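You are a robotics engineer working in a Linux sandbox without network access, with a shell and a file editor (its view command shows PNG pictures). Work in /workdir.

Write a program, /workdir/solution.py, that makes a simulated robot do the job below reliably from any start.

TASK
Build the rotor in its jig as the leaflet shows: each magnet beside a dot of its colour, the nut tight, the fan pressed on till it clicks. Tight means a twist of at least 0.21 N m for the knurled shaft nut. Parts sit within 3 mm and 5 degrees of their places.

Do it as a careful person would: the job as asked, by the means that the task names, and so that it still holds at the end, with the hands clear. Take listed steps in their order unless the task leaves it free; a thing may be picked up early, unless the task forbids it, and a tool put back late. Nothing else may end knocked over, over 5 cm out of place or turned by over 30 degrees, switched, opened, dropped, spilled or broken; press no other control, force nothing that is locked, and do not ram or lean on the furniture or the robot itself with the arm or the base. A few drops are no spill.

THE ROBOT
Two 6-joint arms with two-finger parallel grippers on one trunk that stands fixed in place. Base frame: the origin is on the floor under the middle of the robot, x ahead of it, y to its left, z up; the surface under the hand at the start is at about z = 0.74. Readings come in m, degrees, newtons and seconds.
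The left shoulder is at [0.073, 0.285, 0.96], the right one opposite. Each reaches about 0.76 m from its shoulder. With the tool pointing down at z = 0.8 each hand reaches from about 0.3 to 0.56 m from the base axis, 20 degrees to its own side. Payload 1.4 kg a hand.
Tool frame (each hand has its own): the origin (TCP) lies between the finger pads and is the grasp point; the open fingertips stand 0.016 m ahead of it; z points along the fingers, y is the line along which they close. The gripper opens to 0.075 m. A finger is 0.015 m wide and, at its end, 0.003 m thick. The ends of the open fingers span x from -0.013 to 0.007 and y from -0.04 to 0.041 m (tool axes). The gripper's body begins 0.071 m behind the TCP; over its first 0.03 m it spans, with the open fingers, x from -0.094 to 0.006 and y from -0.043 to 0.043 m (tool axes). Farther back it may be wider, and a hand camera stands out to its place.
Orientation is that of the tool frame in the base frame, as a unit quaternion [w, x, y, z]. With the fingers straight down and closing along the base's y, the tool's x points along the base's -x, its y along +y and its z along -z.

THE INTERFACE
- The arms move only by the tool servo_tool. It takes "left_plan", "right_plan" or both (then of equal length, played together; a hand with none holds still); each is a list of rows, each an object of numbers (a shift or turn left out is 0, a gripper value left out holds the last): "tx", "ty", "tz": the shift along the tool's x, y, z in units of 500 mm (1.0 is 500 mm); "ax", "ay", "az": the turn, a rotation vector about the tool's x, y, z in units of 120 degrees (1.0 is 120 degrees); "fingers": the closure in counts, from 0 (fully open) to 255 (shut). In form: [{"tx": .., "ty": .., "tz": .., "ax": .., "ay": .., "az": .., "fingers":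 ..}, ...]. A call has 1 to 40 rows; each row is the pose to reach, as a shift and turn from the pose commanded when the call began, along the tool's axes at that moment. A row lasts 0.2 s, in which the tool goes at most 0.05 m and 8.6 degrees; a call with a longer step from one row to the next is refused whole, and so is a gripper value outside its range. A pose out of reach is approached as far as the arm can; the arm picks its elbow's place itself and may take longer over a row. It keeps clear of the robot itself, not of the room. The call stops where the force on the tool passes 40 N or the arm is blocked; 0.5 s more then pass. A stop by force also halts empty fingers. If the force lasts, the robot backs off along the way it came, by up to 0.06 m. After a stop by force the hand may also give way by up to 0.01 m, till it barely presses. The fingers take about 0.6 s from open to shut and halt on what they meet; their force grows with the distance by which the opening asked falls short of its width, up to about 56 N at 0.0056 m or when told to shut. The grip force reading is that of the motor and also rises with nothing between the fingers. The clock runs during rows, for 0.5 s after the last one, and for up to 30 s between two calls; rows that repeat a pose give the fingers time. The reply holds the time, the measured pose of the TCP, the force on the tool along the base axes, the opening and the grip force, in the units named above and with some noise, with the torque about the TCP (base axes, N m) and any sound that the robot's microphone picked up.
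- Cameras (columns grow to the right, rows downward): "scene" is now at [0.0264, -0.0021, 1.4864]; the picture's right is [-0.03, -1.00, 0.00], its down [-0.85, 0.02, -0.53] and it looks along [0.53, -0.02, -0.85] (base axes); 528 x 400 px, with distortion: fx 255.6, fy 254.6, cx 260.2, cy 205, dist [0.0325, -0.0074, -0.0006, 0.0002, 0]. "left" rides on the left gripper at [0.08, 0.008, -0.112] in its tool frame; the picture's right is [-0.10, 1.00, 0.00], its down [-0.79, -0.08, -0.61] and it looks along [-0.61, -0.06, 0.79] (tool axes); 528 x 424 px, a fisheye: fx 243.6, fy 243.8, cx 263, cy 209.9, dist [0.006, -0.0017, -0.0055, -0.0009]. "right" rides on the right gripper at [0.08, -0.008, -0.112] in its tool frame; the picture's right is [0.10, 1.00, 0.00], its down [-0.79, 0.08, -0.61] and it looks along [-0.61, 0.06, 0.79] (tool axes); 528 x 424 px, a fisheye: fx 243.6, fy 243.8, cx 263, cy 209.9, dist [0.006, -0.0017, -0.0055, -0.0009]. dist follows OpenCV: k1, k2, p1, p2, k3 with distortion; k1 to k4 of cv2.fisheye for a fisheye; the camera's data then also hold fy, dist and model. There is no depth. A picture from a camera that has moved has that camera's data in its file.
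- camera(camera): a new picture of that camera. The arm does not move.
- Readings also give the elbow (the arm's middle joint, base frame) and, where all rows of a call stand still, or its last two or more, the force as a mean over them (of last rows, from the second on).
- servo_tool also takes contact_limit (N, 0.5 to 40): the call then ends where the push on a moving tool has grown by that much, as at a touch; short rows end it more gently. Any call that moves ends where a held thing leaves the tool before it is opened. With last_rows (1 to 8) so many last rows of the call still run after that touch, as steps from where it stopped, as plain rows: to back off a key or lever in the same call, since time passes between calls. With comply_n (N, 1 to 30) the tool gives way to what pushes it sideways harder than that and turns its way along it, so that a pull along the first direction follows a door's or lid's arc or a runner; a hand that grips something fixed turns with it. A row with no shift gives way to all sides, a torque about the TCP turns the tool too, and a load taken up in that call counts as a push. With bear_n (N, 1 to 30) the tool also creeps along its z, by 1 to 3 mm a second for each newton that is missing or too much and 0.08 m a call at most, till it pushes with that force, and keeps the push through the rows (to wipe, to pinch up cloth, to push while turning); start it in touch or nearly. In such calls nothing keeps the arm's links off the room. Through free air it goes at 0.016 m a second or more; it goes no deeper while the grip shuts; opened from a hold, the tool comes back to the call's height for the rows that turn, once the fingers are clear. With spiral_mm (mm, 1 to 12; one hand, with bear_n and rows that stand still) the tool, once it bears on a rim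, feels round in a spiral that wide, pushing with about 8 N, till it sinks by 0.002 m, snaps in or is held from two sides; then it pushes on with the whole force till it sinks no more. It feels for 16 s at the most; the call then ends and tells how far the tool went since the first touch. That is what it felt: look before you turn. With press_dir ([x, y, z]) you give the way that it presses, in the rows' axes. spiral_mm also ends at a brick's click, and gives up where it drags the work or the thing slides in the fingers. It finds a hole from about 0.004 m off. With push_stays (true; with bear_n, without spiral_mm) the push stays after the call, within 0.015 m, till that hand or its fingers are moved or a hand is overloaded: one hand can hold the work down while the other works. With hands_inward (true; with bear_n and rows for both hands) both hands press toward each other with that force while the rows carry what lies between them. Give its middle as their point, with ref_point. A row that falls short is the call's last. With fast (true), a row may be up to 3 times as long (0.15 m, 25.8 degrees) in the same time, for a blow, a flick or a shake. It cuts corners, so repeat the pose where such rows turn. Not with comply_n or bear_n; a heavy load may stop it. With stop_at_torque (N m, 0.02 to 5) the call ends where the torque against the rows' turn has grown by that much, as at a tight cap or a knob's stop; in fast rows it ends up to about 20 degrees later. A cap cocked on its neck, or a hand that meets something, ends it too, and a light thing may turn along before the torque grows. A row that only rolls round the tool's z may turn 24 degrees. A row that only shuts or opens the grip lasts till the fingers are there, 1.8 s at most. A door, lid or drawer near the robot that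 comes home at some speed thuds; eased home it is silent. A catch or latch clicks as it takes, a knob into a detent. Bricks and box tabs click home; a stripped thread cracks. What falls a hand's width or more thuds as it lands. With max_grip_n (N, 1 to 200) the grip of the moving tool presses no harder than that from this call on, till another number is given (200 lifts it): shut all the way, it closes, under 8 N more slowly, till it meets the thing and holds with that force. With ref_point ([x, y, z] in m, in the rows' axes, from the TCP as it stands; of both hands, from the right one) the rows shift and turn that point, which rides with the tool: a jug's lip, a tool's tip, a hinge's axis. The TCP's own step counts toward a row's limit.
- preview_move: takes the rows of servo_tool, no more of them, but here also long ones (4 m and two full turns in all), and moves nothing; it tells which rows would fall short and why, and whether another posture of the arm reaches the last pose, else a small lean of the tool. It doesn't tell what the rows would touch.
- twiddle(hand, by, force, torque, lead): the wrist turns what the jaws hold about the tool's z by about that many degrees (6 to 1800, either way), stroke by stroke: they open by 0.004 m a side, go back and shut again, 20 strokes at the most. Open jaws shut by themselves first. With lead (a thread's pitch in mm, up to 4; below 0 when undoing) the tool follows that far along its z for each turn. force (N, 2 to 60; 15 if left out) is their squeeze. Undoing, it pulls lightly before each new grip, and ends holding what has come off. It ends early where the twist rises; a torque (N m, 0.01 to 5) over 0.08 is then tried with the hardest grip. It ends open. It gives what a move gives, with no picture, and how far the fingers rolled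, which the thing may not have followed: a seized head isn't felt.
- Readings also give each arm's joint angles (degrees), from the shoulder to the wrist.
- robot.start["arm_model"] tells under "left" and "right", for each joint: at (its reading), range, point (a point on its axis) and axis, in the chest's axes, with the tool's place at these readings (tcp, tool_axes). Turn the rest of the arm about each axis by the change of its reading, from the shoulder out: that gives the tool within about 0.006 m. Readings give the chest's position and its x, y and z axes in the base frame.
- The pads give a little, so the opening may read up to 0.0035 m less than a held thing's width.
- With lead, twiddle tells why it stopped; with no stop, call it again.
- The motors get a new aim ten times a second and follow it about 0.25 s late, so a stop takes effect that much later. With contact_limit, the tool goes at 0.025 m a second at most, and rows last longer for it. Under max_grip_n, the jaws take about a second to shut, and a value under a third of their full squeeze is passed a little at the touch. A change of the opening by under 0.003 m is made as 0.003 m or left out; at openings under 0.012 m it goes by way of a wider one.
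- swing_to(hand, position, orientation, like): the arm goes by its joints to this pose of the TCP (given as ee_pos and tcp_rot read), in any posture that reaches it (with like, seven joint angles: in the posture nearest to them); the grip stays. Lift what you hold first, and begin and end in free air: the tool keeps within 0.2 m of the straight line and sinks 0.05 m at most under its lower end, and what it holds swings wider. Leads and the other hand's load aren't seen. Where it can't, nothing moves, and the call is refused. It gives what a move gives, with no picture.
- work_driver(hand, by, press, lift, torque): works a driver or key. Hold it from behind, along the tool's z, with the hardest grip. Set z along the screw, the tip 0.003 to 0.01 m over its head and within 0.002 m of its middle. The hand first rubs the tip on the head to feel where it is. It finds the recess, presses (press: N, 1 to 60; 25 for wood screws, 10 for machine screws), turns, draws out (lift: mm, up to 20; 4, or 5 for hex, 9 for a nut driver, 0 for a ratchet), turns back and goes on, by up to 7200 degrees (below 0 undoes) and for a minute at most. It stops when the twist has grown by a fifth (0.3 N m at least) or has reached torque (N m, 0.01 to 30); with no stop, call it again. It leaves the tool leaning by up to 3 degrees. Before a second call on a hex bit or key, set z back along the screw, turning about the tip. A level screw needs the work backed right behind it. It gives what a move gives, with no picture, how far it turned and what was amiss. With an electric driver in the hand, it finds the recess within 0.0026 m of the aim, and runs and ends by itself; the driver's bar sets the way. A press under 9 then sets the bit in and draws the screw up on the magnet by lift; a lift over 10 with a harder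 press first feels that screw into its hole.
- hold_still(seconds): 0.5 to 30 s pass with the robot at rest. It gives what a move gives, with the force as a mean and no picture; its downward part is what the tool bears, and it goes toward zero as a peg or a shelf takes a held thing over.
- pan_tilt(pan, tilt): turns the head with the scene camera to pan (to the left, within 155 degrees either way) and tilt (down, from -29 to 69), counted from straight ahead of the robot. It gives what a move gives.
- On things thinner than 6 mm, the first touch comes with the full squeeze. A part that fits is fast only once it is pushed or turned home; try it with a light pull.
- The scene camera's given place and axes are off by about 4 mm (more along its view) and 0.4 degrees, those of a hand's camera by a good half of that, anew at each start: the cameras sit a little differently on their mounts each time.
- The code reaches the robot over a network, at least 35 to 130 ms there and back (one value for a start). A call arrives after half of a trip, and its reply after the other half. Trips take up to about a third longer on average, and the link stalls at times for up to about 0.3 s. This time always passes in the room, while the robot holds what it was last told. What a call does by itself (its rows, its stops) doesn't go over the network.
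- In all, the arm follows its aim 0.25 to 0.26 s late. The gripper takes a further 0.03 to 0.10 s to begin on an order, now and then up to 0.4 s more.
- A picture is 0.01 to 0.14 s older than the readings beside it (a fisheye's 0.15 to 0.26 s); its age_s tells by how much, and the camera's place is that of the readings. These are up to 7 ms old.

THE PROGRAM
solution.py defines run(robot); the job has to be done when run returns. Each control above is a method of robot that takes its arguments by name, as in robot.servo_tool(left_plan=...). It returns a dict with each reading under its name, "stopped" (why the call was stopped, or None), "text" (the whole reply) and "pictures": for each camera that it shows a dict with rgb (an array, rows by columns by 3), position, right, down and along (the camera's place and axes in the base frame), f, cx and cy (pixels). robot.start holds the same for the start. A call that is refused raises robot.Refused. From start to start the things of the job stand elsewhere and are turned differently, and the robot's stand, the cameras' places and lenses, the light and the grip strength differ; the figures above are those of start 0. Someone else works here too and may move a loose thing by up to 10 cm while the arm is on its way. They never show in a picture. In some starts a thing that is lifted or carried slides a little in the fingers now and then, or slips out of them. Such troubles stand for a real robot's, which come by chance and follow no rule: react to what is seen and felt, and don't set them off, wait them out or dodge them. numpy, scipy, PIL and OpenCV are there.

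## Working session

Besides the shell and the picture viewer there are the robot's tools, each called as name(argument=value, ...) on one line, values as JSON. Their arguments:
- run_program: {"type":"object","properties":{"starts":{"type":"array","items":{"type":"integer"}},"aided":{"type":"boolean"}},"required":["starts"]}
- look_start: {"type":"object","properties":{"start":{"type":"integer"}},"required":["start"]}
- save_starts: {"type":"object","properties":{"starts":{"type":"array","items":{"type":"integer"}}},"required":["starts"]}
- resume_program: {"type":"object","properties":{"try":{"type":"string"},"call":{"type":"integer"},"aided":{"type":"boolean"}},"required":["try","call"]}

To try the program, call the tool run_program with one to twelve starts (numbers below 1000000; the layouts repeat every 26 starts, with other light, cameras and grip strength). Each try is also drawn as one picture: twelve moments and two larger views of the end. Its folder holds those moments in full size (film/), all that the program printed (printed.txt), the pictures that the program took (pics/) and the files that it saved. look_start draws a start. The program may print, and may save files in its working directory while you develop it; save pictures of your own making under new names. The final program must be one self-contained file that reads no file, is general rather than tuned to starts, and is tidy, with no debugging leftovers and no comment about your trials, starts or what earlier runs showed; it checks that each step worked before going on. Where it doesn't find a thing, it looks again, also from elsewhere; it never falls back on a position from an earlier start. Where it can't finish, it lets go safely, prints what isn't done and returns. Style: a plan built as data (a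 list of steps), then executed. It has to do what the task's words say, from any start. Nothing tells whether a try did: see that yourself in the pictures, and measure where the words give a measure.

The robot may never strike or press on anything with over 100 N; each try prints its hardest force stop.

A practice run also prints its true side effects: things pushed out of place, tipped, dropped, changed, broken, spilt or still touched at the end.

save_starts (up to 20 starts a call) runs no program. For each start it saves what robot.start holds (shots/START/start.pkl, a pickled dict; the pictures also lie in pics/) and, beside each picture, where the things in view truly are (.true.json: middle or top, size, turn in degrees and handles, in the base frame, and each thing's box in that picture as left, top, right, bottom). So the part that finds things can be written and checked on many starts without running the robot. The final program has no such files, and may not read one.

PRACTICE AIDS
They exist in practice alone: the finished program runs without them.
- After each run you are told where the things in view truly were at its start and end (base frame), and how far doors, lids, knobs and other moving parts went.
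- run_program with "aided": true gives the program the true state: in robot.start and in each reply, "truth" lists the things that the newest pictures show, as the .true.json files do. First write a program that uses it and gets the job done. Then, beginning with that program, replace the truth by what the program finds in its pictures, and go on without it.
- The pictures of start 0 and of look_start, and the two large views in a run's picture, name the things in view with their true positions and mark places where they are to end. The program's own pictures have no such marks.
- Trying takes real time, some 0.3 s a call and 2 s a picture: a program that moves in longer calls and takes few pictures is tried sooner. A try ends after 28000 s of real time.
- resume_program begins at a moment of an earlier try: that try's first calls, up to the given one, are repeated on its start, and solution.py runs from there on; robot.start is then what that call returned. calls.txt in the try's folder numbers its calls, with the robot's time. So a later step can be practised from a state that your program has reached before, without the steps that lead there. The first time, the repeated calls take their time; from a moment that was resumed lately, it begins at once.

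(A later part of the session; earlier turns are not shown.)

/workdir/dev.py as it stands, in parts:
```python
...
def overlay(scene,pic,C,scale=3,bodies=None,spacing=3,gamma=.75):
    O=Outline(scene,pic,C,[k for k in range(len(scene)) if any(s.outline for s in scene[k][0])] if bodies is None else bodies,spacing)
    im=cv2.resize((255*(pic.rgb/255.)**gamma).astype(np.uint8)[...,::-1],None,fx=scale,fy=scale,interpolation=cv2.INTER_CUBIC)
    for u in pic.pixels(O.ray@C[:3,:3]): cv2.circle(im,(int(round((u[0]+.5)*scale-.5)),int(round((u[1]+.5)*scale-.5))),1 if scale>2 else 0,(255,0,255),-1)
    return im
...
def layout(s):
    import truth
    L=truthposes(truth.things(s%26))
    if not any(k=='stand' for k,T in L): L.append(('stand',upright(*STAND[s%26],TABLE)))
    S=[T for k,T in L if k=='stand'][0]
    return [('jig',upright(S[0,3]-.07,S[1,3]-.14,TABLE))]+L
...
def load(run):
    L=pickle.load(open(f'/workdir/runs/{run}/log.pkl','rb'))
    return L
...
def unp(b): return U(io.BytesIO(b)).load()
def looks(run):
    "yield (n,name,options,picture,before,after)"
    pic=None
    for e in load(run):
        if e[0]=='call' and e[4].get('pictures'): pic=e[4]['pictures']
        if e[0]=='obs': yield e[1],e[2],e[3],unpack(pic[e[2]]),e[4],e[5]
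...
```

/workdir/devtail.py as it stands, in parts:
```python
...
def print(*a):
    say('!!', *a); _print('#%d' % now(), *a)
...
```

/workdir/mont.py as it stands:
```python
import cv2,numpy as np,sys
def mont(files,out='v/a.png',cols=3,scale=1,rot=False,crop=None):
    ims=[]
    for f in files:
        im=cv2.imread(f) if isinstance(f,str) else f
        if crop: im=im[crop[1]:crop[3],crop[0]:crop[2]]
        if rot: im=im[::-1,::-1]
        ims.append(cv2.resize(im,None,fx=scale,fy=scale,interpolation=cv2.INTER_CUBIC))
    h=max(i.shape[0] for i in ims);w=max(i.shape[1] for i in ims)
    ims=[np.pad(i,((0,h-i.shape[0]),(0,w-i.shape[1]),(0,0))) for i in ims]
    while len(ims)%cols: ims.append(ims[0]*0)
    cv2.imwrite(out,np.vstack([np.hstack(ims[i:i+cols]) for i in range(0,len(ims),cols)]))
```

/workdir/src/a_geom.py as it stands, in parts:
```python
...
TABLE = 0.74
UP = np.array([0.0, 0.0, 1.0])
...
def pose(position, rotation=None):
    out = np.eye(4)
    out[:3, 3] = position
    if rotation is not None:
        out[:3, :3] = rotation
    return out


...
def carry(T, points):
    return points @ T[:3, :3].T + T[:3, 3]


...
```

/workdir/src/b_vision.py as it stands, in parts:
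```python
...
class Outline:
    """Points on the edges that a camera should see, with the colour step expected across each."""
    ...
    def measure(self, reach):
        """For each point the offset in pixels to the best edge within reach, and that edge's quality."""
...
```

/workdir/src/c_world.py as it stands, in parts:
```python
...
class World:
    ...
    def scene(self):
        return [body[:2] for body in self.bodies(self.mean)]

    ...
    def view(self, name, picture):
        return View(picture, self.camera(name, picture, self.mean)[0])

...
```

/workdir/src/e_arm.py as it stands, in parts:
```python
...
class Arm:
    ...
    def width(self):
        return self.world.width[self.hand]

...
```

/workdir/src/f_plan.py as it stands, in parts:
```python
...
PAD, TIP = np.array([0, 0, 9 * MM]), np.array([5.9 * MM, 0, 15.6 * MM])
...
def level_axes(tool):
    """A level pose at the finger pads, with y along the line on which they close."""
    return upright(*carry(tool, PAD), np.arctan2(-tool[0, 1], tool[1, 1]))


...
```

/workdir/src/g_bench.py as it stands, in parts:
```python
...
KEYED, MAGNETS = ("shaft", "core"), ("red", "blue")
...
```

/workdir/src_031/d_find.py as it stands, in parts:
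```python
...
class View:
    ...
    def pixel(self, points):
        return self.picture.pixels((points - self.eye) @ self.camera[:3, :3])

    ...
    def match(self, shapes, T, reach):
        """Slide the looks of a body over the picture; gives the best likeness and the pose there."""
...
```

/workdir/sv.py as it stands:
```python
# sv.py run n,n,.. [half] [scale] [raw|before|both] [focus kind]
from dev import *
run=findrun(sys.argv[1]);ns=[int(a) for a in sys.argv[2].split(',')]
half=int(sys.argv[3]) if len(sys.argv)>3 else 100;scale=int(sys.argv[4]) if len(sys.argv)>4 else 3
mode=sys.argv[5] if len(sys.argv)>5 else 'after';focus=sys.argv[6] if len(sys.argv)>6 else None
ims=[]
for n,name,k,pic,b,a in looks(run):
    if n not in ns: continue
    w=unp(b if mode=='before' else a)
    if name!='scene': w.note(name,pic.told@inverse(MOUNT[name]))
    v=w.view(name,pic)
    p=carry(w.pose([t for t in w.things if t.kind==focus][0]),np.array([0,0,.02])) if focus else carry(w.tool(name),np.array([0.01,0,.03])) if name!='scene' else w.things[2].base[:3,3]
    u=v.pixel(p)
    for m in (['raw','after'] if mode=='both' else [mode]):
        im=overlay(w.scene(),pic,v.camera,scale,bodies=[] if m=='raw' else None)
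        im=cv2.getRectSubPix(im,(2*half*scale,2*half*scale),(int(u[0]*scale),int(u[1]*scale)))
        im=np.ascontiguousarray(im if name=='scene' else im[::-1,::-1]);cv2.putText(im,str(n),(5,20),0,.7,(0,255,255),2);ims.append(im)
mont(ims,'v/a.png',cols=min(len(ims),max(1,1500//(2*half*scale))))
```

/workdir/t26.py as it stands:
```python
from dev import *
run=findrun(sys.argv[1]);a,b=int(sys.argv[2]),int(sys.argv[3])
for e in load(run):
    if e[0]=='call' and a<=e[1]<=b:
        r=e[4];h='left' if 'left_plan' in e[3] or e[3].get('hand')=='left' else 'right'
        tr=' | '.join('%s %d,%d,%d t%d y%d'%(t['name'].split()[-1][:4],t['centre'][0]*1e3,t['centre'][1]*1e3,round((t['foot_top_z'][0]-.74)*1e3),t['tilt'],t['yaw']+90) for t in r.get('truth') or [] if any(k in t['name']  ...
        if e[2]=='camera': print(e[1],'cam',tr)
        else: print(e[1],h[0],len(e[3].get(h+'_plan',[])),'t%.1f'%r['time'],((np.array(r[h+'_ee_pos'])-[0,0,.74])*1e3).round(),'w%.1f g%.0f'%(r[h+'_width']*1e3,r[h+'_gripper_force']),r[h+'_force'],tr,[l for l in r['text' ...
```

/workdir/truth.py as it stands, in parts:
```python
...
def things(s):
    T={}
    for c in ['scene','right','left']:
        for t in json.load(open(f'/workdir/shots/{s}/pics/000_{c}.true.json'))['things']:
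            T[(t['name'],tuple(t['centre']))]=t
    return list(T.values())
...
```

```bash
cd /workdir && cat > tr.sh <<'EOF'
#!/bin/bash
# tr.sh run a b : trace lines between calls a and b
f=$(ls -d runs/$1 runs/$1* 2>/dev/null | head -1)/trace.txt
awk -v a=$2 -v b=$3 '{ if (match($0,/^ #[0-9]+/)) n=substr($0,3,RLENGTH-2)+0; if (n>=a && n<=b) print }' $f | sed -E 's/ M \[[^]]*\]//; s/servo_tool/st/; s/ bias \[[^]]*\]//; s/ \[\]$//; s/  +/ /g' | cut -c1-${4:-190}
EOF
chmod +x tr.sh; ./tr.sh 036_start1 268 380
```

```text
 #269 settle 4 [0.5 0.4 0.8]
 #270 look r [-0.6 0.3 -1.7] ji64 st94 ri93 ro61 re28 held red [-0. 0. -0. 0. 0. -0.]
 #270 look r [ 0. 0.1 -0.1] ji64 st94 ri93 ro59 re28 held red [-0. -0. -0. 0. 0. -0.]
 #270 look r [ 0. 0. -0.1] ji63 st94 ri93 ro56 re13 held red [-0. 0. 0. 0. 0. -0.]
 #271 settle 1 [ 0.4 0.4 -0.5]
 #272 look r [-0.5 0.4 -0.2] ji66 st95 ri96 ro61 re40 held red [-0.3 -0.9 0.1 -1.3 0.3 -0.4]
 #272 look r [-0. 0. -0.] ji65 st95 ri96 ro60 re43 held red [-0.2 -0.1 -0.2 -1.5 1.2 -0.6]
 #272 look r [ 0. 0. -0.] ji66 st95 ri96 ro60 re41 held red [-0.4 -0.5 0. -1.7 1.4 -0.2]
 #274 look r [-0.4 -0.2 -0.8] ji66 st91 ri91 ro59 re69 held red [-1.7 -2.7 -0.1 -6. 4.2 0.4]
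 #276 look r [-0.4 -0. -0.8] ji64 st90 ri91 ro62 re71 held red [ 0. -0.2 -0. -0.3 -0.3 0. ]
 #278 settle 2 [-0.3 0.1 0.5]
 #279 look r [ 0.5 -0.1 1. ] ji63 ri95 ro64 re69 held red [-0.1 -0.1 -0.1 -0.5 0.4 -0.1]
 #281 settle 2 [0.6 0.2 0.9]
 #282 look r [-0.8 0.2 -1.2] ji63 ri92 ro55 re48 held red [-0.5 -0.9 0.1 -0.6 0.3 0.1]
 #283 settle 1 [-0.3 -0.7 -1.3]
 #284 look r [ 0.4 -0.4 0.1] ji64 ri96 ro65 re65 held red [ 0.1 0.2 0. 0.3 -0.4 0.1]
 #287 settle 3 [ 0.3 0.4 -0.8]
 #289 look r [ 0.4 -0.8 0.7] ji63 ri96 ro48 re15 held red [-0. -0. 0. -0. -0. -0.]
 feel 83.0 (1.3, 0, 0) -> [ 1.8 0.8 85. ] F [-4.7, -2.5, 3.9] TRUE (548 -77 86) tilt 14 yaw 60
 #291 look r [ 0.7 -0.7 1.1] ji61 ri90 ro52 re63 held red [ 0.1 -0. 0.1 0.2 -0.2 0.2]
 feel 78.0 (1.3, 0, 0) -> [ 1.6 0.9 85.5] F [-6.3, -5.1, 11.2] TRUE (549 -76 86) tilt 13 yaw 59
 #293 look r [-0.4 -0.6 -1.6] ji61 ri95 ro58 re69 held red [-0. -0. -0. -0.1 0.1 -0.1]
 #295 look r [-1. 1.5 -0.7] ji62 ri94 ro59 re60 held red [ 0.2 0.3 -0.1 -0.2 0.1 -0.5]
 #298 settle 3 [-0.4 -0.1 -0.3]
 #299 look r [ 0.3 -0.4 -0.3] ji59 ri92 ro59 re69 held red [-0. 0.2 -0.1 0.1 0.1 0.2]
 #300 settle 1 [ 0.5 -0.1 0.5]
 #302 look r [ 0.3 -0.4 0.2] ji64 ri93 ro59 re94 held red [ 0. 0.1 0.1 0.1 -0. 0. ]
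 feel 83.0 (0, 1.2, 4) -> [ 1. 1.7 85.4] F [0.7, -0.2, 3.3] TRUE (547 -77 86) tilt 13 yaw 64
 #304 look r [ 0.6 -0.6 1.3] ji63 ri93 ro59 re89 held red [-0. 0. 0. 0.1 0.1 0. ]
 feel 78.0 (0, 1.2, 4) -> [ 2. 1. 85.6] F [-4.7, -2.9, 6.5] TRUE (549 -76 86) tilt 13 yaw 63
 #306 look r [-0.2 -0.7 -1.7] ji65 ri95 ro57 re54 held red [-0.1 -0.4 0.1 0. -0.1 -0.2]
 #308 look r [-0.1 -0.3 -0.6] ji66 st90 ri95 ro62 re79 held red [-0. -0.1 0. -0.1 -0.2 0.1]
 #310 settle 2 [-0.5 -0.5 -0.6]
 #311 look r [-0.2 1. 1. ] ji62 st76 ri91 ro64 re56 held red [ 0. -0.1 -0. -0.2 0. 0. ]
 #313 settle 2 [-0.4 0.1 -0.3]
 #314 look r [-0.5 0.6 -0. ] ji59 st100 ri93 ro62 re37 held red [ 0. 0. -0. -0.3 0.1 0. ]
 #314 look r [-0. 0. -0.] ji60 st100 ri93 ro62 re41 held red [ 0.3 0.3 -0. -0.4 -0.4 0.7]
 #314 look r [ 0. 0. -0.] ji60 st100 ri93 ro62 re57 held red [-0.4 -1.1 -0. -2.7 0.1 -0.2]
 #315 settle 1 [0.5 0.4 0.5]
 #316 look r [-0.5 -0.3 -1.3] ji67 ri88 ro61 re65 held red [-0.2 -0.2 0.5 0.1 0.6 -0.9]
 #318 settle 2 [0.5 0.5 1. ]
 #320 look r [ 0.4 -0.3 0.8] ji69 ri92 ro61 re84 held red [ 0.8 1.4 4.6 3.1 -1.7 0.1]
 feel 83.0 (0, -1.2, -4) -> [ 3.5 -1.7 88.7] F [-0.2, 0.2, 0.5] TRUE (551 -79 84) tilt 16 yaw 55
 #322 look r [ 0.9 -1. 0.1] ji63 ri88 ro58 re69 held red [-0. -0. 0. -0. 0. 0.2]
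 feel 78.0 (0, -1.2, -4) -> [ 5.3 -2.9 82. ] F [-2.6, 0.7, 0.6] TRUE (553 -78 78) tilt 14 yaw 56
 #324 look r [-0.1 0.4 -0. ] ji63 ri96 ro55 held red [ 0. -0.1 0. -0. 0. -0. ]
 feel 72.0 (0, 0, -4) -> [ 6.8 -1.8 75.7] F [-3.3, -0.6, 1.0] TRUE (552 -76 71) tilt 15 yaw 56
 #326 look r [-0.3 1.1 0.2] ji67 ri93 ro54 held red [ 0. -0. 0. 0. 0. -0.]
 feel 70.0 (0, 0, -4) -> [ 7.1 -1.5 74.4] F [0.2, 0.3, 1.1] TRUE (552 -75 70) tilt 15 yaw 56
 #328 look r [-0.1 0.4 -0.2] ji68 ri92 ro56 held red [-0. 0. -0. 0. -0. 0.]
 feel 70.0 (0, 0, -2) -> [ 7.3 -1.6 74. ] F [-2.2, 0.8, 0.7] TRUE (552 -75 70) tilt 15 yaw 58
 #330 look r [-0.2 -0.2 -0.9] ji70 ri93 ro55 held red [-0. -0. -0. -0. 0. 0.]
 feel 70.0 (0, 0, -6) -> [ 7.4 -1.4 73.6] F [3.9, 2.0, 0.1] TRUE (552 -75 69) tilt 15 yaw 54
 #332 st r 200 F [0.7, 0.0, -0.6] w 21.8 g 0.1
 #334 st r 200 F [2.8, -0.2, -0.3] w 75.0 g 0.0
 #336 look r [ 0.3 -1.2 1. ] ho95 ji77 st92 fa95 ri93 nu91 ro58
stands out 4 None
 #338 look r [0.7 0.4 0.3] ho100 ji90 st100 fa95 ri94 nu90 ro64
located holder (454.3 -314.3 0.5) tilt -0.1,0.5 yaw -111.7 TRUE (457 -313 0) tilt 0 yaw -21 
magnets ['blue']
 #342 look r [-0.7 -0.7 -0.5] ji75 st100 ri85 ro57 re0
 #348 look l [ 0.4 -1.6 1. ] ji87 st94 nu100 ro61 bl91 re63
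located red (538.7 73.9 -0.0) tilt -0.0,0.0 yaw 163.0 TRUE (546 64 0) tilt 90 yaw 72 
way red 7.9 right cost 7.9 w16 pitch 52 direct
 #351 st r 200 F [-0.6, -0.6, -1.4] w 28.2 g 0.1
 #355 look r [-1.3 0.6 -2. ] ji65 st63 ri55 nu30 ro35 re9
!! put a magnet into slot 5: the red isn't where it was
 #356 st r 200 F [-1.9, -3.1, 0.4] w 40.3 g 0.0
 #358 st r 200 F [-1.0, -1.4, -1.6] w 75.0 g 0.0
 #362 look r [ 0.5 -2.5 0.9] ho100 ji77 st95 fa100 ri90 nu91 ro59 re0
stands out 4 None
 #364 look r [1. 0.4 0.5] ho100 ji89 st100 fa95 ri94 nu90 ro66
located holder (454.2 -314.3 0.5) tilt -0.1,0.6 yaw -111.7 TRUE (457 -313 0) tilt 0 yaw -21 
magnets ['blue']
 #368 look r [-0.7 -0.4 -0.2] ji73 st90 ri95 ro54 re0
 #374 look l [-0.1 -1.6 0.7] ji82 st90 nu92 ro64 bl83 re63
located red (538.2 74.3 -0.0) tilt 0.0,0.0 yaw 162.9 TRUE (546 64 0) tilt 90 yaw 72 
way red 11.5 left cost 11.5 w5 pitch 40 direct
 #375 st l 200 F [-3.3, 1.7, -1.0] w 19.4 g 0.0
 #377 look l [ 0.1 0.4 -2. ] ji45 st83 ri72 ro87 re0
!! put a magnet into slot 5: the red isn't where it was
 #378 st l 200 F [-1.1, 0.1, 1.6] w 31.5 g 0.1
```

```bash
cd /workdir && ./tr.sh 036_start1 238 268; python3 sv.py 036_start1 250,253,256,260,264,270,276,289,302,320 50 4 after
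```

```text
 #238 look r [0.6 0. 0.2] ho96 ji78 ri67 nu93 ro39 bl82 re80
 #239 settle 1 [ 0.4 -0.5 -0.3]
 #240 look r [ 0.3 -0.4 0.2] ho94 ji77 ri82 nu96 ro34 bl82 re87
 #240 settle 0 [-0.3 0.1 -0.2]
 #241 st r 50 F [-1.0, -0.2, 0.1] w 14.7 g 47.2
attached red (412.6 -348.2 5.6) tilt -0.2,0.2 yaw -22.3 TRUE (417 -348 5) tilt 1 yaw -22
 #246 look r [ 0. -0.9 -1.1] ji64 st91 ri90 ro57 re78 held red [0.1 0.2 0.6 0. 0. 0. ]
 #248 settle 2 [0.3 0.2 0.6]
 #249 look r [-0. -0.1 -0.2] ji64 st100 ri93 ro59 re57 held red [ 0. 0. 0.1 -0. -0. 0. ]
 #250 settle 1 [-0.6 0.1 0.9]
 #252 look r [ 0.2 -0.3 1. ] ji56 st84 ri95 ro51 re9 held red [ 0. 0. 0. -0. -0. 0.]
 feel 83.0 (0, 0, 0) -> [ 1.1 1. 86.2] F [-1.2, -0.2, 4.4] TRUE (547 -79 86) tilt 1 yaw 59
 #254 look r [ 0.9 -1. 1.2] ji60 st88 ri92 ro61 re76 held red [ 0.2 0.1 0. 0.1 -0.2 0.1]
 feel 78.0 (0, 0, 0) -> [ 3. -0.5 86.8] F [-4.6, -3.4, 10.6] TRUE (550 -78 86) tilt 1 yaw 59
 #256 look r [-0.3 -0.5 -0.9] ji64 st100 ri93 ro61 re69 held red [ 0.1 0.1 0.3 -0.1 -0. -0. ]
 #259 settle 3 [-0.8 -0. -0. ]
 #261 look r [-0.7 1.5 0.5] ji65 st88 ri91 ro58 re40 held red [ 0.1 0.1 -0. 0.1 0. 0. ]
 feel 83.0 (0, 0, 0) -> [ 2.1 1.2 87.1] F [-3.3, -0.1, 5.3] TRUE (548 -77 86) tilt 0 yaw 59
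 #263 look r [ 0.6 -0.6 0.7] ji64 st87 ri97 ro56 re73 held red [ 0. -0. -0. -0. -0. -0.]
 feel 78.0 (0, 0, 0) -> [ 3.6 0.1 87.1] F [-4.2, -1.8, 8.6] TRUE (550 -77 86) tilt 1 yaw 59
 #265 look r [-0.1 -0.7 -0.9] ji64 st90 ri92 ro59 re88 held red [ 0. 0.2 -0. 0.2 -0.1 -0. ]
```

View /workdir/v/a.png

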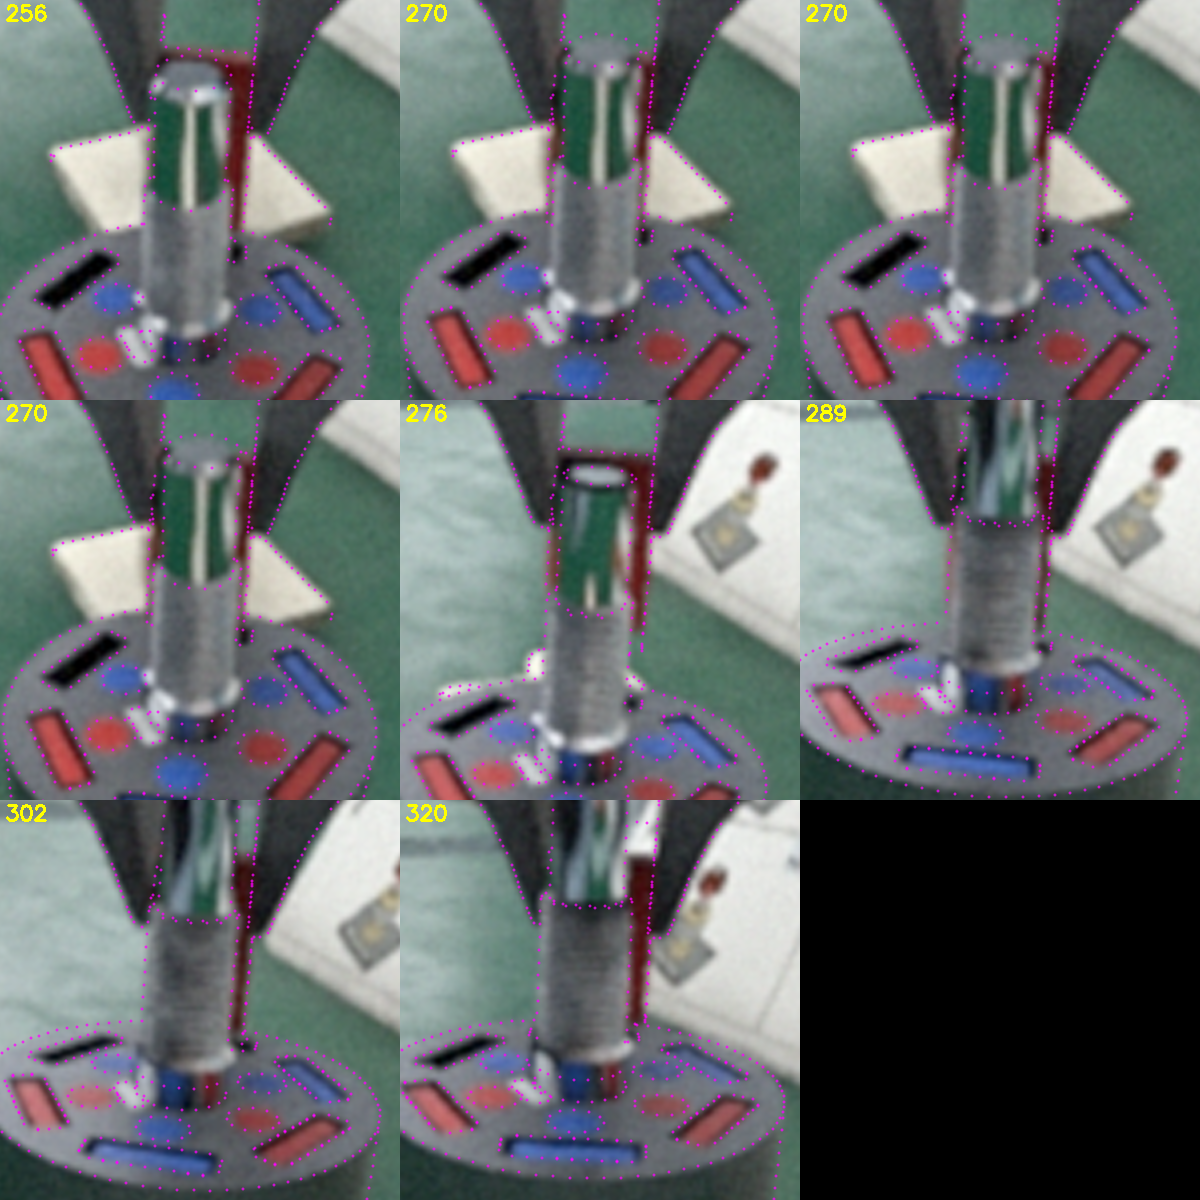

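```bash
cd /workdir && cat t24.py; python3 - <<'EOF'
from dev import *
L=load('036_start8')
for e in L:
    if e[0]=='call' and e[4].get('truth') and e[1]>130:
        print(e[4]['truth'][3]);break
EOF
```

```text
from dev import *
run=findrun(sys.argv[1]);a,b=int(sys.argv[2]),int(sys.argv[3])
NAMES = {'shaft': 'collared', 'core': 'core', 'ring': 'ring', 'nut': 'nut', 'fan': 'fan', 'red': 'red m', 'blue': 'blue m'}
tr=None
for e in load(run):
    if e[0]=='call':
        tr=e[4].get('truth') or tr
        if a<=e[1]<=b and e[2]!='camera':
            r=e[4];h='left' if 'left_plan' in e[3] else 'right'
            print('    ',e[1],len(e[3].get(h+'_plan',[])),np.array(r[h+'_ee_pos'])*1e3,r[h+'_force'],[ (t['centre'],t['tilt']) for t in tr if 'magnet' in t['name'] and t['centre'][2]>.815])
    if e[0]=='aim' and a<=e[1]<=b: print('       aim',(e[3][:3,3]*1e3).round(1),'aim-read',mmdeg(gap(e[4],e[3])).round(1))
    if e[0]=='obs' and a<=e[1]<=b:
        w=unp(e[5]);t=[t for t in w.things if t.hand]
        if not t: continue
        t=t[0];T=w.pose(t);J=w.pose([t for t in w.things if t.kind=='jig'][0])
        est=(carry(inverse(J)@T,np.array([0,0,.016])))*1e3
        c=min([x for x in tr if NAMES[t.kind] in x['name']],key=lambda x:-x['centre'][2])
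        print(e[1],'est',est.round(1),'tilt',(T[:2,2]/DEG).round(1),'true',((np.array(c['centre'])-[.535,-.1,.74])*1e3).round(1),c['tilt'])
{'name': 'red magnet', 'centre': [0.302, -0.135, 0.761], 'size': [0.016, 0.005, 0.032], 'yaw': -58.0, 'tilt': 0, 'foot_top_z': [0.745, 0.777]}
```

```bash
cd /workdir && cat > t30.py <<'EOF'
# error (est - true) of magnets relative to holder (at pick) and relative to the jig (held), along/across heading, z
from dev import *
import collections
S=collections.defaultdict(list)
NAMES = {'shaft': 'collared', 'core': 'core', 'ring': 'ring', 'nut': 'nut', 'fan': 'fan', 'red': 'red m', 'blue': 'blue m'}
MID={'shaft':.057,'core':.016,'ring':.0065,'nut':.006,'fan':.0075,'red':.016,'blue':.016}
for run in sorted(glob.glob('runs/%s*'%sys.argv[1])):
    run=run[5:];s=int(run.split('start')[1]);J0=layout(s)[0][1][:3,3].round(3);J0[:2]=np.round((J0[:2]-[.035,0])/.05)*.05+[.035,0];tr=None;last=None;first=True
    for e in load(run):
        if e[0]=='call': tr=e[4].get('truth') or tr
        if e[0]=='obs' and e[2]!='scene':
            w=unp(e[5]);t=[t for t in w.things if t.hand];tool=w.tool(e[2]);A=level_axes(tool)[:3,:3];A[:,0]*=np.sign(A[:,0]@tool[:3,2])
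            if not t: last=(w,tr,e[2]);first=True;continue
            t=t[0];T=w.pose(t);kind=t.kind
            C=[x for x in tr if NAMES[t.kind] in x['name']]
            if not C: continue
            R=[x for x in w.things if x.kind=='rotor'] or [x for x in w.things if x.kind=='jig'];R=w.pose(R[0])
            mid=carry(T,UP*MID[kind]);c=min(C,key=lambda x:np.linalg.norm(x['centre']-mid))
            key=kind if kind not in MAGNETS else 'mag%d'%round(w.width[e[2]]*100/1.3)
            rel=(mid-carry(R,UP*(mid[2]-TABLE)))*[1,1,0]
            if kind in MAGNETS and rel@A[:,0]>.018: key+=' hidden'
            if np.linalg.norm(rel)<.03 and first:
                err=rel+UP*(mid[2]-R[2,3])-(np.array(c['centre'])-J0)
                S[key+' held'].append(err@A*1e3);first=False
                if kind in MAGNETS and last:
                    w0,tr0,h=last;m=[x for x in w0.things if x.states==t.states][0];H=[x for x in w0.things if x.kind=='holder'][0]
                    m0=carry(w0.pose(m),UP*.016);c0=min([x for x in tr0 if NAMES[kind] in x['name']],key=lambda x:np.linalg.norm(x['centre']-m0));h0=[x for x in tr0 if 'magnet holder' in x['name']]
                    tool=w0.tool(h);A=level_axes(tool)[:3,:3];A[:,0]*=np.sign(A[:,0]@tool[:3,2])
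                    if h0 and abs(c0['centre'][2]-.761)<.002: S[key[:4]+' pick'].append((m0-w0.pose(H)[:3,3]-(np.array(c0['centre'])-[*h0[0]['centre'][:2],TABLE]))@A*1e3)
for k in sorted(S): a=np.array(S[k]);print('%-18s n%3d median'%(k,len(a)),np.median(a,0).round(1),'mad',(1.48*np.median(abs(a-np.median(a,0)),0)).round(1),'max',abs(a).max(0).round(1))
EOF
python3 t30.py 036
```

```text
core held          n 12 median [-0.6  0.1 -0.3] mad [1.  0.3 0.3] max [ 3.1 70.9  1. ]
fan held           n  9 median [ 0.8  0.  -0. ] mad [0.9 0.4 0.3] max [ 5.1 70.   0.6]
mag0 held          n 33 median [-1.1  0.   0.5] mad [1.4 0.3 0.5] max [70.3 68.1  3.6]
mag0 pick          n 30 median [-0.6  0.1 -0.1] mad [0.5 0.6 0.1] max [1.8 1.3 0.5]
mag1 held          n 21 median [-0.9 -0.1  0.5] mad [0.7 0.4 0.3] max [53.5 48.2  1.8]
mag1 hidden held   n 15 median [-0.8  0.  -0. ] mad [0.8 0.1 0.2] max [51.8 47.2  1.5]
mag1 pick          n 35 median [-0.5 -0.3 -0. ] mad [0.8 0.3 0.2] max [1.5 1.3 0.6]
nut held           n  9 median [0.2 0.  0.1] mad [0.3 0.5 0.5] max [28.6 63.9  0.5]
ring held          n  9 median [-0.1 -0.   0.2] mad [0.8 0.5 0.6] max [30.1 63.1  1.3]
shaft held         n 12 median [ 1.7 -0.2  0.3] mad [0.3 0.2 0.7] max [69.5  0.6  1.6]
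```

```bash
cd /workdir && cat > t31.py <<'EOF'
# crops of the last look before each "isn't where it was"
from dev import *
import re
ims=[]
for run in sorted(glob.glob('runs/%s*'%sys.argv[1])):
    ev=[(int(m[1]),m[2]) for m in re.finditer(r"#(\d+) .*the (\w+) isn't where",open(run+'/printed.txt').read())]
    if not ev: continue
    for n,name,k,pic,b,a in looks(run[5:]):
        for m,kind in ev:
            if m!=n: continue
            w=unp(a);tip=carry(w.tool(name),PAD+[0,0,.02]);k=min((k for k,t in enumerate(w.things) if t.kind==kind),key=lambda k:np.linalg.norm(w.pose(w.things[k])[:3,3]-tip));t=w.things[k]
            v=w.view(name,pic);u=v.pixel(carry(w.pose(t),t.shapes[0].middle));O=Outline(w.scene(),pic,v.camera,[k])
            sc=3 if kind in MAGNETS else 2;im=overlay([],pic,v.camera,sc,bodies=[]);off,q=O.measure(2) if len(O.point) else ([],[])
            for p,o,qq in zip(v.pixel(O.point),off,q): cv2.circle(im,(int(p[0]*sc+1),int(p[1]*sc+1)),1,(0,255,0) if qq>.15 and abs(o)<.9 else (255,0,255),-1)
            im=np.ascontiguousarray(cv2.getRectSubPix(im,(300,300),(int(u[0]*sc),int(u[1]*sc)))[::-1,::-1]);cv2.putText(im,'%s %d %s n%d'%(run[14:],n,t.kind,len(q)),(5,20),0,.6,(0,255,255),2);ims.append(im)
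print(len(ims));mont(ims,'v/a.png',cols=6)
EOF
python3 t31.py 036
```

```text
23
```

View /workdir/v/a.png

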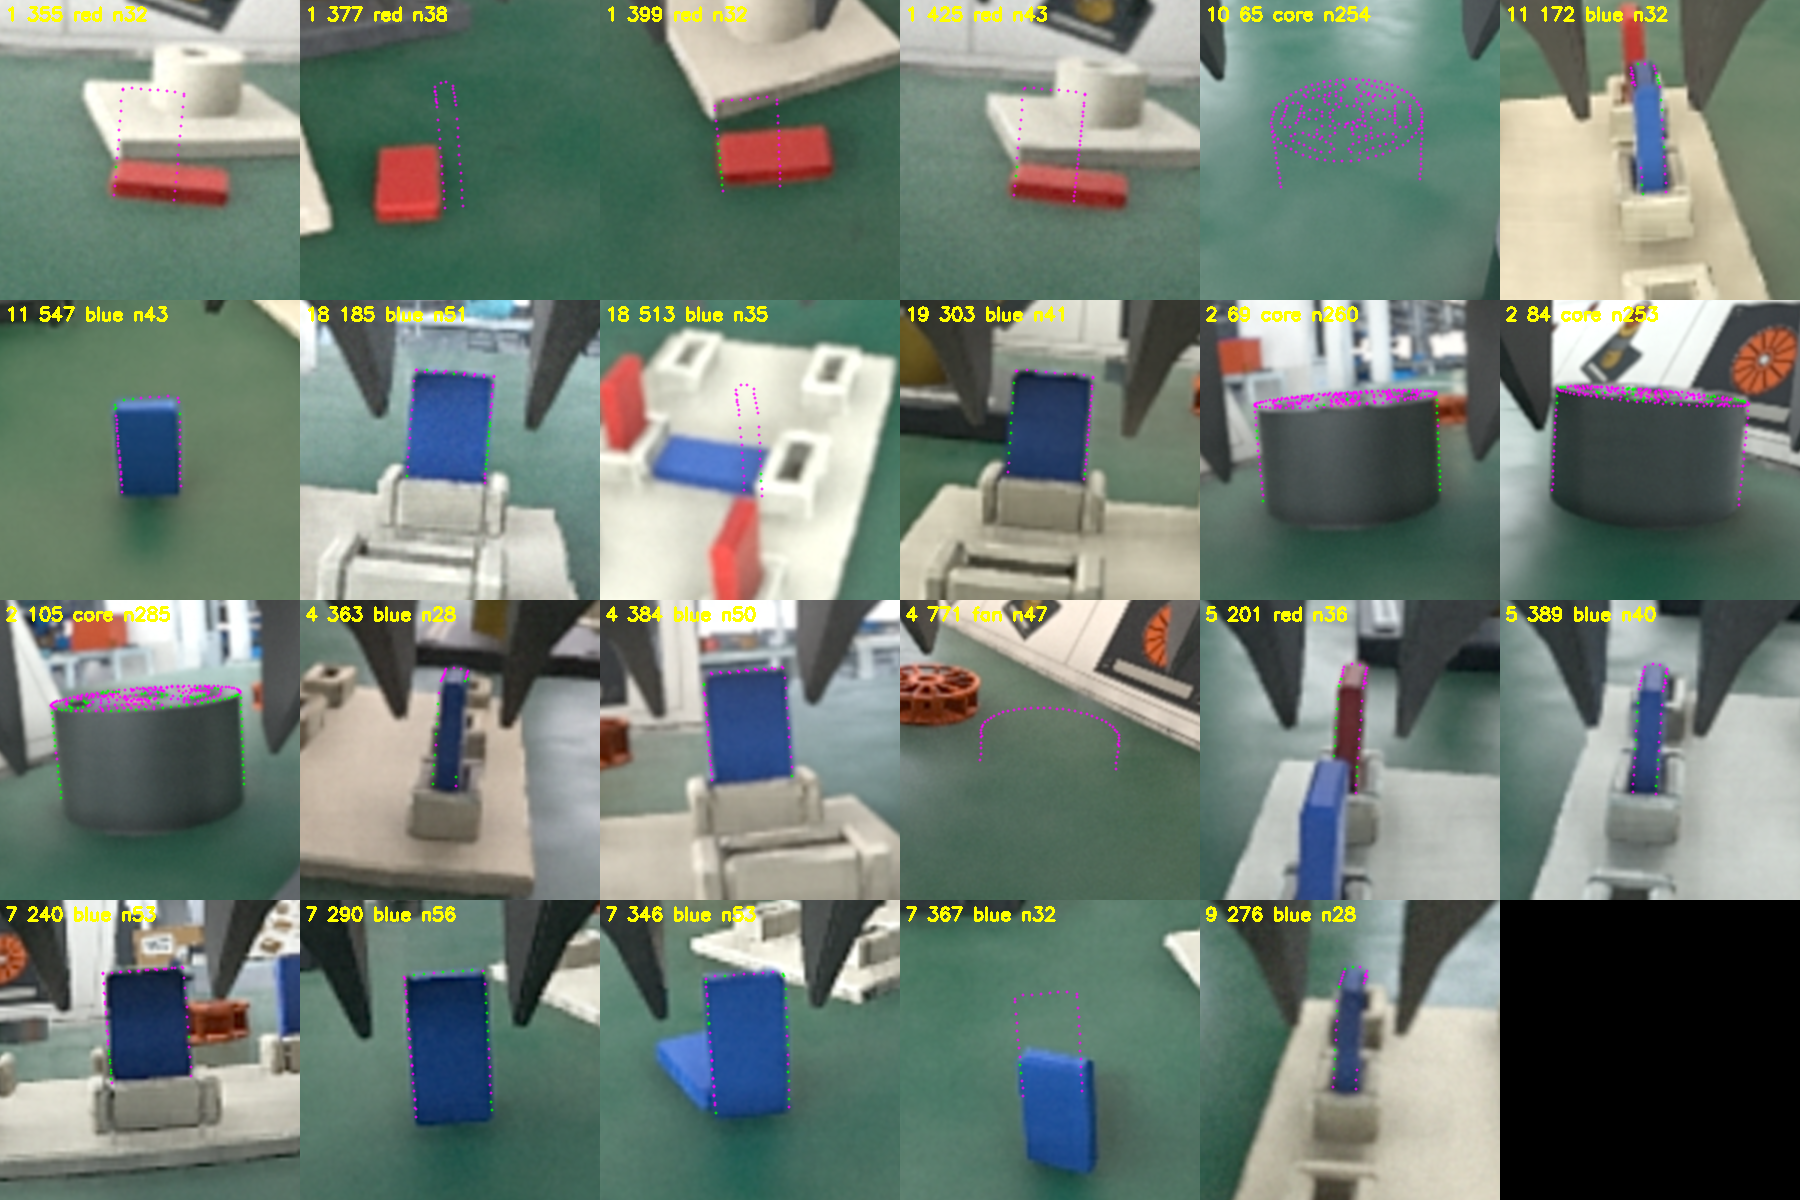

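```bash
cd /workdir && f(){ echo "--- $1"; ./tr.sh $1 $2 $3 150 | grep -E "feel|way|attached|!!|located|rests|heard" | head -${4:-9}; }; f 036_start2 270 447; f 036_start6 290 462; f 036_start6 540 717; f 036_start18 135 334 18;  f 036_start11 300 440 30
```

```text
--- 036_start2
 feel 83.0 (0, 0, 0) -> [ 0.5 -1.1 87.2] F [-1.5, 0.4, 3.5] TRUE (529 80 87) tilt 1 yaw 59
 feel 78.0 (0, 0, 0) -> [ 1. -6.2 87.6] F [-4.5, 1.4, 9.4] TRUE (534 77 86) tilt 1 yaw 59
 feel 83.0 (0, 0, 0) -> [-0.9 -3.8 87.8] F [-0.8, 0.2, 5.1] TRUE (530 76 86) tilt 1 yaw 58
 feel 83.0 (-1.3, 0, 0) -> [ 0.3 2.2 84.2] F [-0.4, 0.8, 1.3] TRUE (525 82 83) tilt 0 yaw 59
 feel 78.0 (-1.3, 0, 0) -> [ 0.2 2.4 78.6] F [-0.6, 0.5, 1.9] TRUE (525 82 77) tilt 0 yaw 59
 feel 70.0 (0, 0, 0) -> [ 0.3 2.2 70.5] F [-2.0, 0.9, 0.3] TRUE (526 81 69) tilt 1 yaw 60
located holder (456.1 -28.6 0.4) tilt 0.4,0.7 yaw -55.2 TRUE (454 -22 0) tilt 0 yaw 36 
way red 4.5 left cost 4.5 w5 pitch 38 direct
attached red (462.6 -80.7 6.0) tilt 0.9,1.3 yaw 34.4 TRUE (462 -74 5) tilt 1 yaw 35
--- 036_start6
 feel 83.0 (0, 1.2, 4) -> [ 1.1 0.3 86.9] F [0.9, -0.9, 5.0] TRUE (610 50 86) tilt 2 yaw 3
 feel 78.0 (0, 1.2, 4) -> [ 4. -1.5 87.2] F [-5.2, 2.5, 5.2] TRUE (614 48 86) tilt 2 yaw 3
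 feel 83.0 (0, -1.2, -4) -> [ 1.4 -0.7 87.2] F [-0.3, -0.1, 0.3] TRUE (610 49 87) tilt 2 yaw -4
 feel 78.0 (0, -1.2, -4) -> [ 4.5 -1.5 86.7] F [-1.5, 1.8, 8.2] TRUE (614 47 86) tilt 3 yaw -4
 feel 83.0 (-2.8, 0, 0) -> [-2.9 -0.2 85.8] F [-0.2, 0.4, 1.0] TRUE (606 49 85) tilt 1 yaw 0
 feel 78.0 (-2.8, 0, 0) -> [-3. -0. 78.6] F [-4.2, 2.4, -0.5] TRUE (606 49 78) tilt 1 yaw 0
 feel 70.0 (0, 0, 0) -> [-3. -0. 69.5] F [-0.2, 0.9, 0.6] TRUE (607 48 69) tilt 1 yaw 0
located holder (461.1 -35.4 0.5) tilt 0.2,0.3 yaw -58.9 TRUE (459 -36 0) tilt 0 yaw 32 
way red 4.2 left cost 4.2 w5 pitch 40 direct
--- 036_start6
 feel 83.0 (0, 0, 0) -> [ 4.4 -0.5 86.7] F [-1.1, -0.2, 2.5] TRUE (601 73 86) tilt 2 yaw 54
 feel 83.0 (-1.3, 0, 0) -> [-2.5 -0.2 83.4] F [1.8, 0.7, 1.1] TRUE (597 67 83) tilt 1 yaw 55
 feel 78.0 (-1.3, 0, 0) -> [-2.3 -0.3 79.4] F [-1.8, -1.7, 1.9] TRUE (597 67 79) tilt 1 yaw 55
 feel 70.0 (0, 0, 0) -> [-1.8 -0.7 70.4] F [-5.7, -4.5, 0.9] TRUE (598 67 70) tilt 1 yaw 55
located holder (461.0 -36.3 0.6) tilt 0.2,0.3 yaw -58.8 TRUE (459 -37 0) tilt 0 yaw 32 
way blue 5.2 left cost 5.2 w5 pitch 43 direct
attached blue (505.4 -64.0 5.6) tilt 0.4,0.7 yaw 32.1 TRUE (504 -64 5) tilt 0 yaw 32
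 feel 83.0 (0, 0, 0) -> [ 0.2 -3.1 87.4] F [-0.5, -0.5, 5.1] TRUE (581 71 87) tilt 0 yaw 115
 feel 83.0 (0, 0, 0) -> [ 0.8 -3.8 87.5] F [0.7, -0.4, 4.9] TRUE (582 72 87) tilt 1 yaw 114
--- 036_start18
 feel 78.0 (0, 0, 0) -> [-0.7 0.2 79.1] F [0.0, 0.6, 0.7] TRUE (565 100 79) tilt 1 yaw 0
 feel 70.0 (0, 0, 0) -> [-0.6 0.2 68.7] F [-1.1, 0.4, 0.6] TRUE (565 100 69) tilt 1 yaw 0
located holder (442.0 -61.7 0.0) tilt -0.1,0.2 yaw -114.7 TRUE (446 -66 0) tilt 0 yaw -25 
way blue 4.5 left cost 4.5 w5 pitch 38 direct
attached blue (420.1 -52.0 5.0) tilt -0.0,0.1 yaw -24.2 TRUE (424 -56 5) tilt 0 yaw -25
!! put a magnet into slot 2: the blue slipped out of the fingers
located holder (441.7 -61.9 0.1) tilt -0.1,0.3 yaw -114.7 TRUE (446 -66 0) tilt 0 yaw -25 
way blue 7.1 right cost 7.1 w16 pitch 50 direct
!! put a magnet into slot 2: the blue isn't where it was
located holder (441.6 -61.9 0.2) tilt -0.0,0.3 yaw -114.7 TRUE (446 -66 0) tilt 0 yaw -25 
way blue 10.7 right cost 10.7 w16 pitch 50 direct
attached blue (482.4 -30.0 5.1) tilt 0.1,0.3 yaw -24.3 TRUE (486 -35 5) tilt 0 yaw -25
 feel 83.0 (0, 0, 0) -> [-0.7 -0.5 86.7] F [-1.1, -0.9, 2.7] TRUE (576 83 86) tilt 1 yaw 61
 feel 78.0 (0, 0, 0) -> [ 0.1 -1. 86. ] F [-3.6, -4.6, 10.5] TRUE (577 82 86) tilt 3 yaw 61
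 feel 83.0 (-1.3, 0, 0) -> [-0.9 0.6 87. ] F [-1.7, -1.8, 5.7] TRUE (576 84 87) tilt 2 yaw 55
 feel 78.0 (-1.3, 0, 0) -> [-0.7 0.7 87.1] F [-6.6, -6.6, 8.4] TRUE (577 84 87) tilt 3 yaw 55
 feel 83.0 (1.3, 0, 0) -> [ 6.6 -0.4 88.7] F [-0.2, 0.5, 3.1] TRUE (580 90 87) tilt 2 yaw 55
 feel 83.0 (0, 1.2, 4) -> [ 3.8 -1.2 87.6] F [1.2, 0.0, 2.0] TRUE (579 88 87) tilt 1 yaw 58
--- 036_start11
 feel 83.0 (0, 0, 0) -> [ 0.2 0.5 90.8] F [0.0, 3.6, 10.1] TRUE (509 92 85) tilt 9 yaw 10
 feel 78.0 (0, 0, 0) -> [ 0. 0.9 91.3] F [-4.7, 7.7, 15.6] TRUE (509 90 85) tilt 9 yaw 11
 feel 83.0 (0, 0, 0) -> [ 1.4 -1.3 92.6] F [-1.4, 4.2, 14.1] TRUE (510 87 86) tilt 9 yaw 9
 feel 78.0 (0, 0, 0) -> [ 1.8 -2.1 92.7] F [-3.3, 5.9, 18.9] TRUE (511 85 86) tilt 10 yaw 9
 feel 83.0 (-1.3, 0, 0) -> [ 1.9 -1.5 92.7] F [-3.5, 4.9, 14.9] TRUE (510 85 86) tilt 12 yaw 8
 feel 78.0 (-1.3, 0, 0) -> [ 2.2 -2.2 92.8] F [-3.9, 5.5, 18.7] TRUE (511 84 86) tilt 13 yaw 8
 feel 83.0 (1.3, 0, 0) -> [ 2.5 -2.5 92.4] F [-0.4, 4.2, 12.0] TRUE (511 83 86) tilt 15 yaw 7
 feel 78.0 (1.3, 0, 0) -> [ 3. -4.1 92.2] F [-1.1, 7.1, 17.3] TRUE (511 81 86) tilt 15 yaw 7
!! put a magnet into slot 4: something is in the hand's way
!! letting go: something is in the hand's way
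!! letting go: something is in the hand's way
!! letting go: something is in the hand's way
located holder (443.3 -100.6 0.0) tilt 0.0,0.2 yaw -74.3 TRUE (433 -105 0) tilt 0 yaw 16 
way blue 6.8 right cost 6.8 w16 pitch 48 direct
```

```bash
cd /workdir && echo 5; python3 t26.py 036_start5 445 452 ring; echo 6; python3 t26.py 036_start6 840 848 nut; echo 9;  python3 t26.py 036_start9 369 377 nut; python3 t26.py 036_start9 387 394 nut; echo 18; python3 t26.py 036_start18 157 163 "blue m" | cut -c1-200
```

```text
5
445 r 3 t594.5 [479.  48.  27.] w46.0 g0 [2.4, 0.9, 1.8] ring 482,43,0 t0 y-77 
446 cam ring 482,43,0 t0 y-77
447 r 1 t596.6 [478.  48.  27.] w27.1 g39 [0.3, 0.4, -0.1] ring 482,43,0 t0 y-77 
448 r 6 t598.5 [477.  47.  46.] w27.1 g39 [0.3, -0.5, -2.3] ring 480,42,18 t0 y-77 
449 r 4 t600.7 [480.  48. 180.] w0.0 g34 [0.1, 1.1, 0.2] ring 486,47,0 t0 y-78 ['heard: thud', 'stopped in row 4 (right hand): the held thing left the tool; the commanded pose is now the measured one']
450 r 1 t601.7 [480.  48. 180.] w12.0 g0 [-1.7, -1.5, -1.0] ring 486,47,0 t0 y-78 
451 r 0 t602.5 [480.  48. 180.] w12.0 g0 [-0.6, 0.1, 0.0] ring 486,47,0 t0 y-78 
452 r 7 t604.5 [473.  41. 214.] w12.0 g0 [-0.5, 0.9, -1.3] ring 486,47,0 t0 y-78 
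6
840 r 3 t1203.1 [620. -69.  17.] w43.9 g0 [-0.8, -0.4, 0.7] nut 625,-64,0 t0 y46 
841 cam nut 625,-64,0 t0 y46
842 r 1 t1205.3 [620. -69.  16.] w26.9 g36 [-3.8, -0.6, 0.3] nut 625,-64,0 t0 y46 
843 r 6 t1207.2 [620. -69.  35.] w26.9 g37 [4.0, 0.8, -1.5] nut 624,-64,17 t1 y46 
844 r 4 t1209.5 [619. -69. 174.] w0.0 g12 [-2.0, -0.1, -1.0] nut 638,-55,0 t0 y51 ['heard: thud', 'stopped in row 4 (right hand): the held thing left the tool; the commanded pose is now the measured one']
845 r 1 t1210.6 [619. -69. 174.] w12.1 g0 [0.3, -0.4, 0.5] nut 638,-55,0 t0 y51 
846 r 0 t1211.4 [619. -70. 174.] w12.1 g0 [0.9, -0.1, -0.1] nut 638,-55,0 t0 y51 
847 r 7 t1213.4 [612. -76. 206.] w12.1 g0 [1.5, 0.9, -1.2] nut 638,-55,0 t0 y51 
848 r 1 t1214.6 [612. -77. 208.] w74.6 g0 [-1.5, -0.1, -1.8] nut 638,-55,0 t0 y51 
9
369 r 3 t501.1 [ 504. -174.   24.] w44.1 g0 [-2.0, -0.8, 2.0] nut 510,-173,0 t0 y-33 
370 r 3 t502.3 [ 507. -174.   26.] w44.1 g0 [1.0, 0.3, -0.7] nut 510,-173,0 t0 y-33 
371 cam nut 510,-173,0 t0 y-33
372 r 1 t504.1 [ 508. -174.   27.] w26.7 g38 [0.0, -0.2, 0.0] nut 511,-173,0 t0 y-33 
373 r 6 t505.8 [ 509. -174.   48.] w14.2 g0 [2.8, -1.1, -1.5] nut 518,-177,0 t0 y-31 ['stopped in row 6 (right hand): the held thing left the tool; the commanded pose is now the measured one']
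374 r 1 t506.8 [ 509. -174.   47.] w25.8 g0 [-0.5, -0.7, -0.5] nut 518,-177,0 t0 y-31 
375 r 0 t507.5 [ 509. -174.   47.] w25.8 g0 [0.1, -0.1, -0.5] nut 518,-177,0 t0 y-31 
376 r 9 t509.9 [ 505. -180.   96.] w25.8 g0 [0.7, 0.1, -1.7] nut 518,-177,0 t0 y-31 
377 r 1 t511.1 [ 503. -181.   96.] w74.5 g0 [0.3, 0.8, -0.4] nut 518,-177,0 t0 y-31 
387 r 3 t523.8 [ 513. -173.   23.] w44.4 g0 [-1.8, -1.3, 1.8] nut 518,-177,0 t0 y-31 
388 cam nut 518,-177,0 t0 y-31
389 r 1 t525.8 [ 515. -174.   23.] w26.7 g37 [-1.7, 0.0, 1.5] nut 518,-176,0 t0 y-31 
390 r 6 t527.3 [ 517. -173.   44.] w14.5 g0 [2.2, 0.8, -1.2] nut 520,-173,0 t0 y-34 ['stopped in row 6 (right hand): the held thing left the tool; the commanded pose is now the measured one']
391 r 1 t528.2 [ 516. -173.   43.] w27.0 g0 [0.0, 1.2, -0.6] nut 520,-173,0 t0 y-34 
392 r 0 t529.0 [ 516. -173.   43.] w27.0 g0 [1.0, 0.5, -0.5] nut 520,-173,0 t0 y-34 
393 r 9 t531.4 [ 507. -172.   92.] w27.0 g0 [-0.8, -0.8, -2.2] nut 520,-173,0 t0 y-34 
394 r 1 t532.5 [ 509. -173.   94.] w75.1 g0 [0.2, 0.6, -0.6] nut 520,-173,0 t0 y-34 
18
157 l 3 t253.8 [422. -56.  43.] w19.5 g0 [0.2, 0.1, 0.9] magn 424,-56,5 t0 y-25 | magn 487,-33,5 t0 y-25 | magn 448,-119,5 t0 y-25 
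158 cam magn 424,-56,5 t0 y-25 | magn 487,-33,5 t0 y-25 | magn 448,-119,5 t0 y-25
159 l 1 t255.8 [422. -55.  43.] w4.0 g50 [-1.7, 2.0, 2.6] magn 424,-56,5 t0 y-25 | magn 487,-33,5 t0 y-25 | magn 448,-119,5 t0 y-25 
160 l 6 t257.6 [421. -55.  61.] w4.0 g50 [0.3, 0.3, -0.5] magn 422,-55,21 t0 y-25 | magn 487,-33,5 t0 y-25 | magn 447,-118,5 t0 y-25 
161 l 2 t259.0 [421. -54. 110.] w0.0 g35 [0.0, -0.3, -1.7] magn 445,-67,5 t90 y-24 | magn 487,-33,5 t0 y-25 | magn 447,-118,5 t0 y-25 ['stopped in row 2 (left hand): the held thing left the tool; the 
162 l 1 t260.1 [421. -54. 110.] w12.1 g0 [-0.1, -0.2, -0.2] magn 445,-67,5 t90 y-24 | magn 487,-33,5 t0 y-25 | magn 447,-118,5 t0 y-25 
163 l 0 t260.9 [421. -54. 110.] w12.1 g0 [2.2, -2.3, 0.5] magn 445,-67,5 t90 y-24 | magn 487,-33,5 t0 y-25 | magn 447,-118,5 t0 y-25 
```

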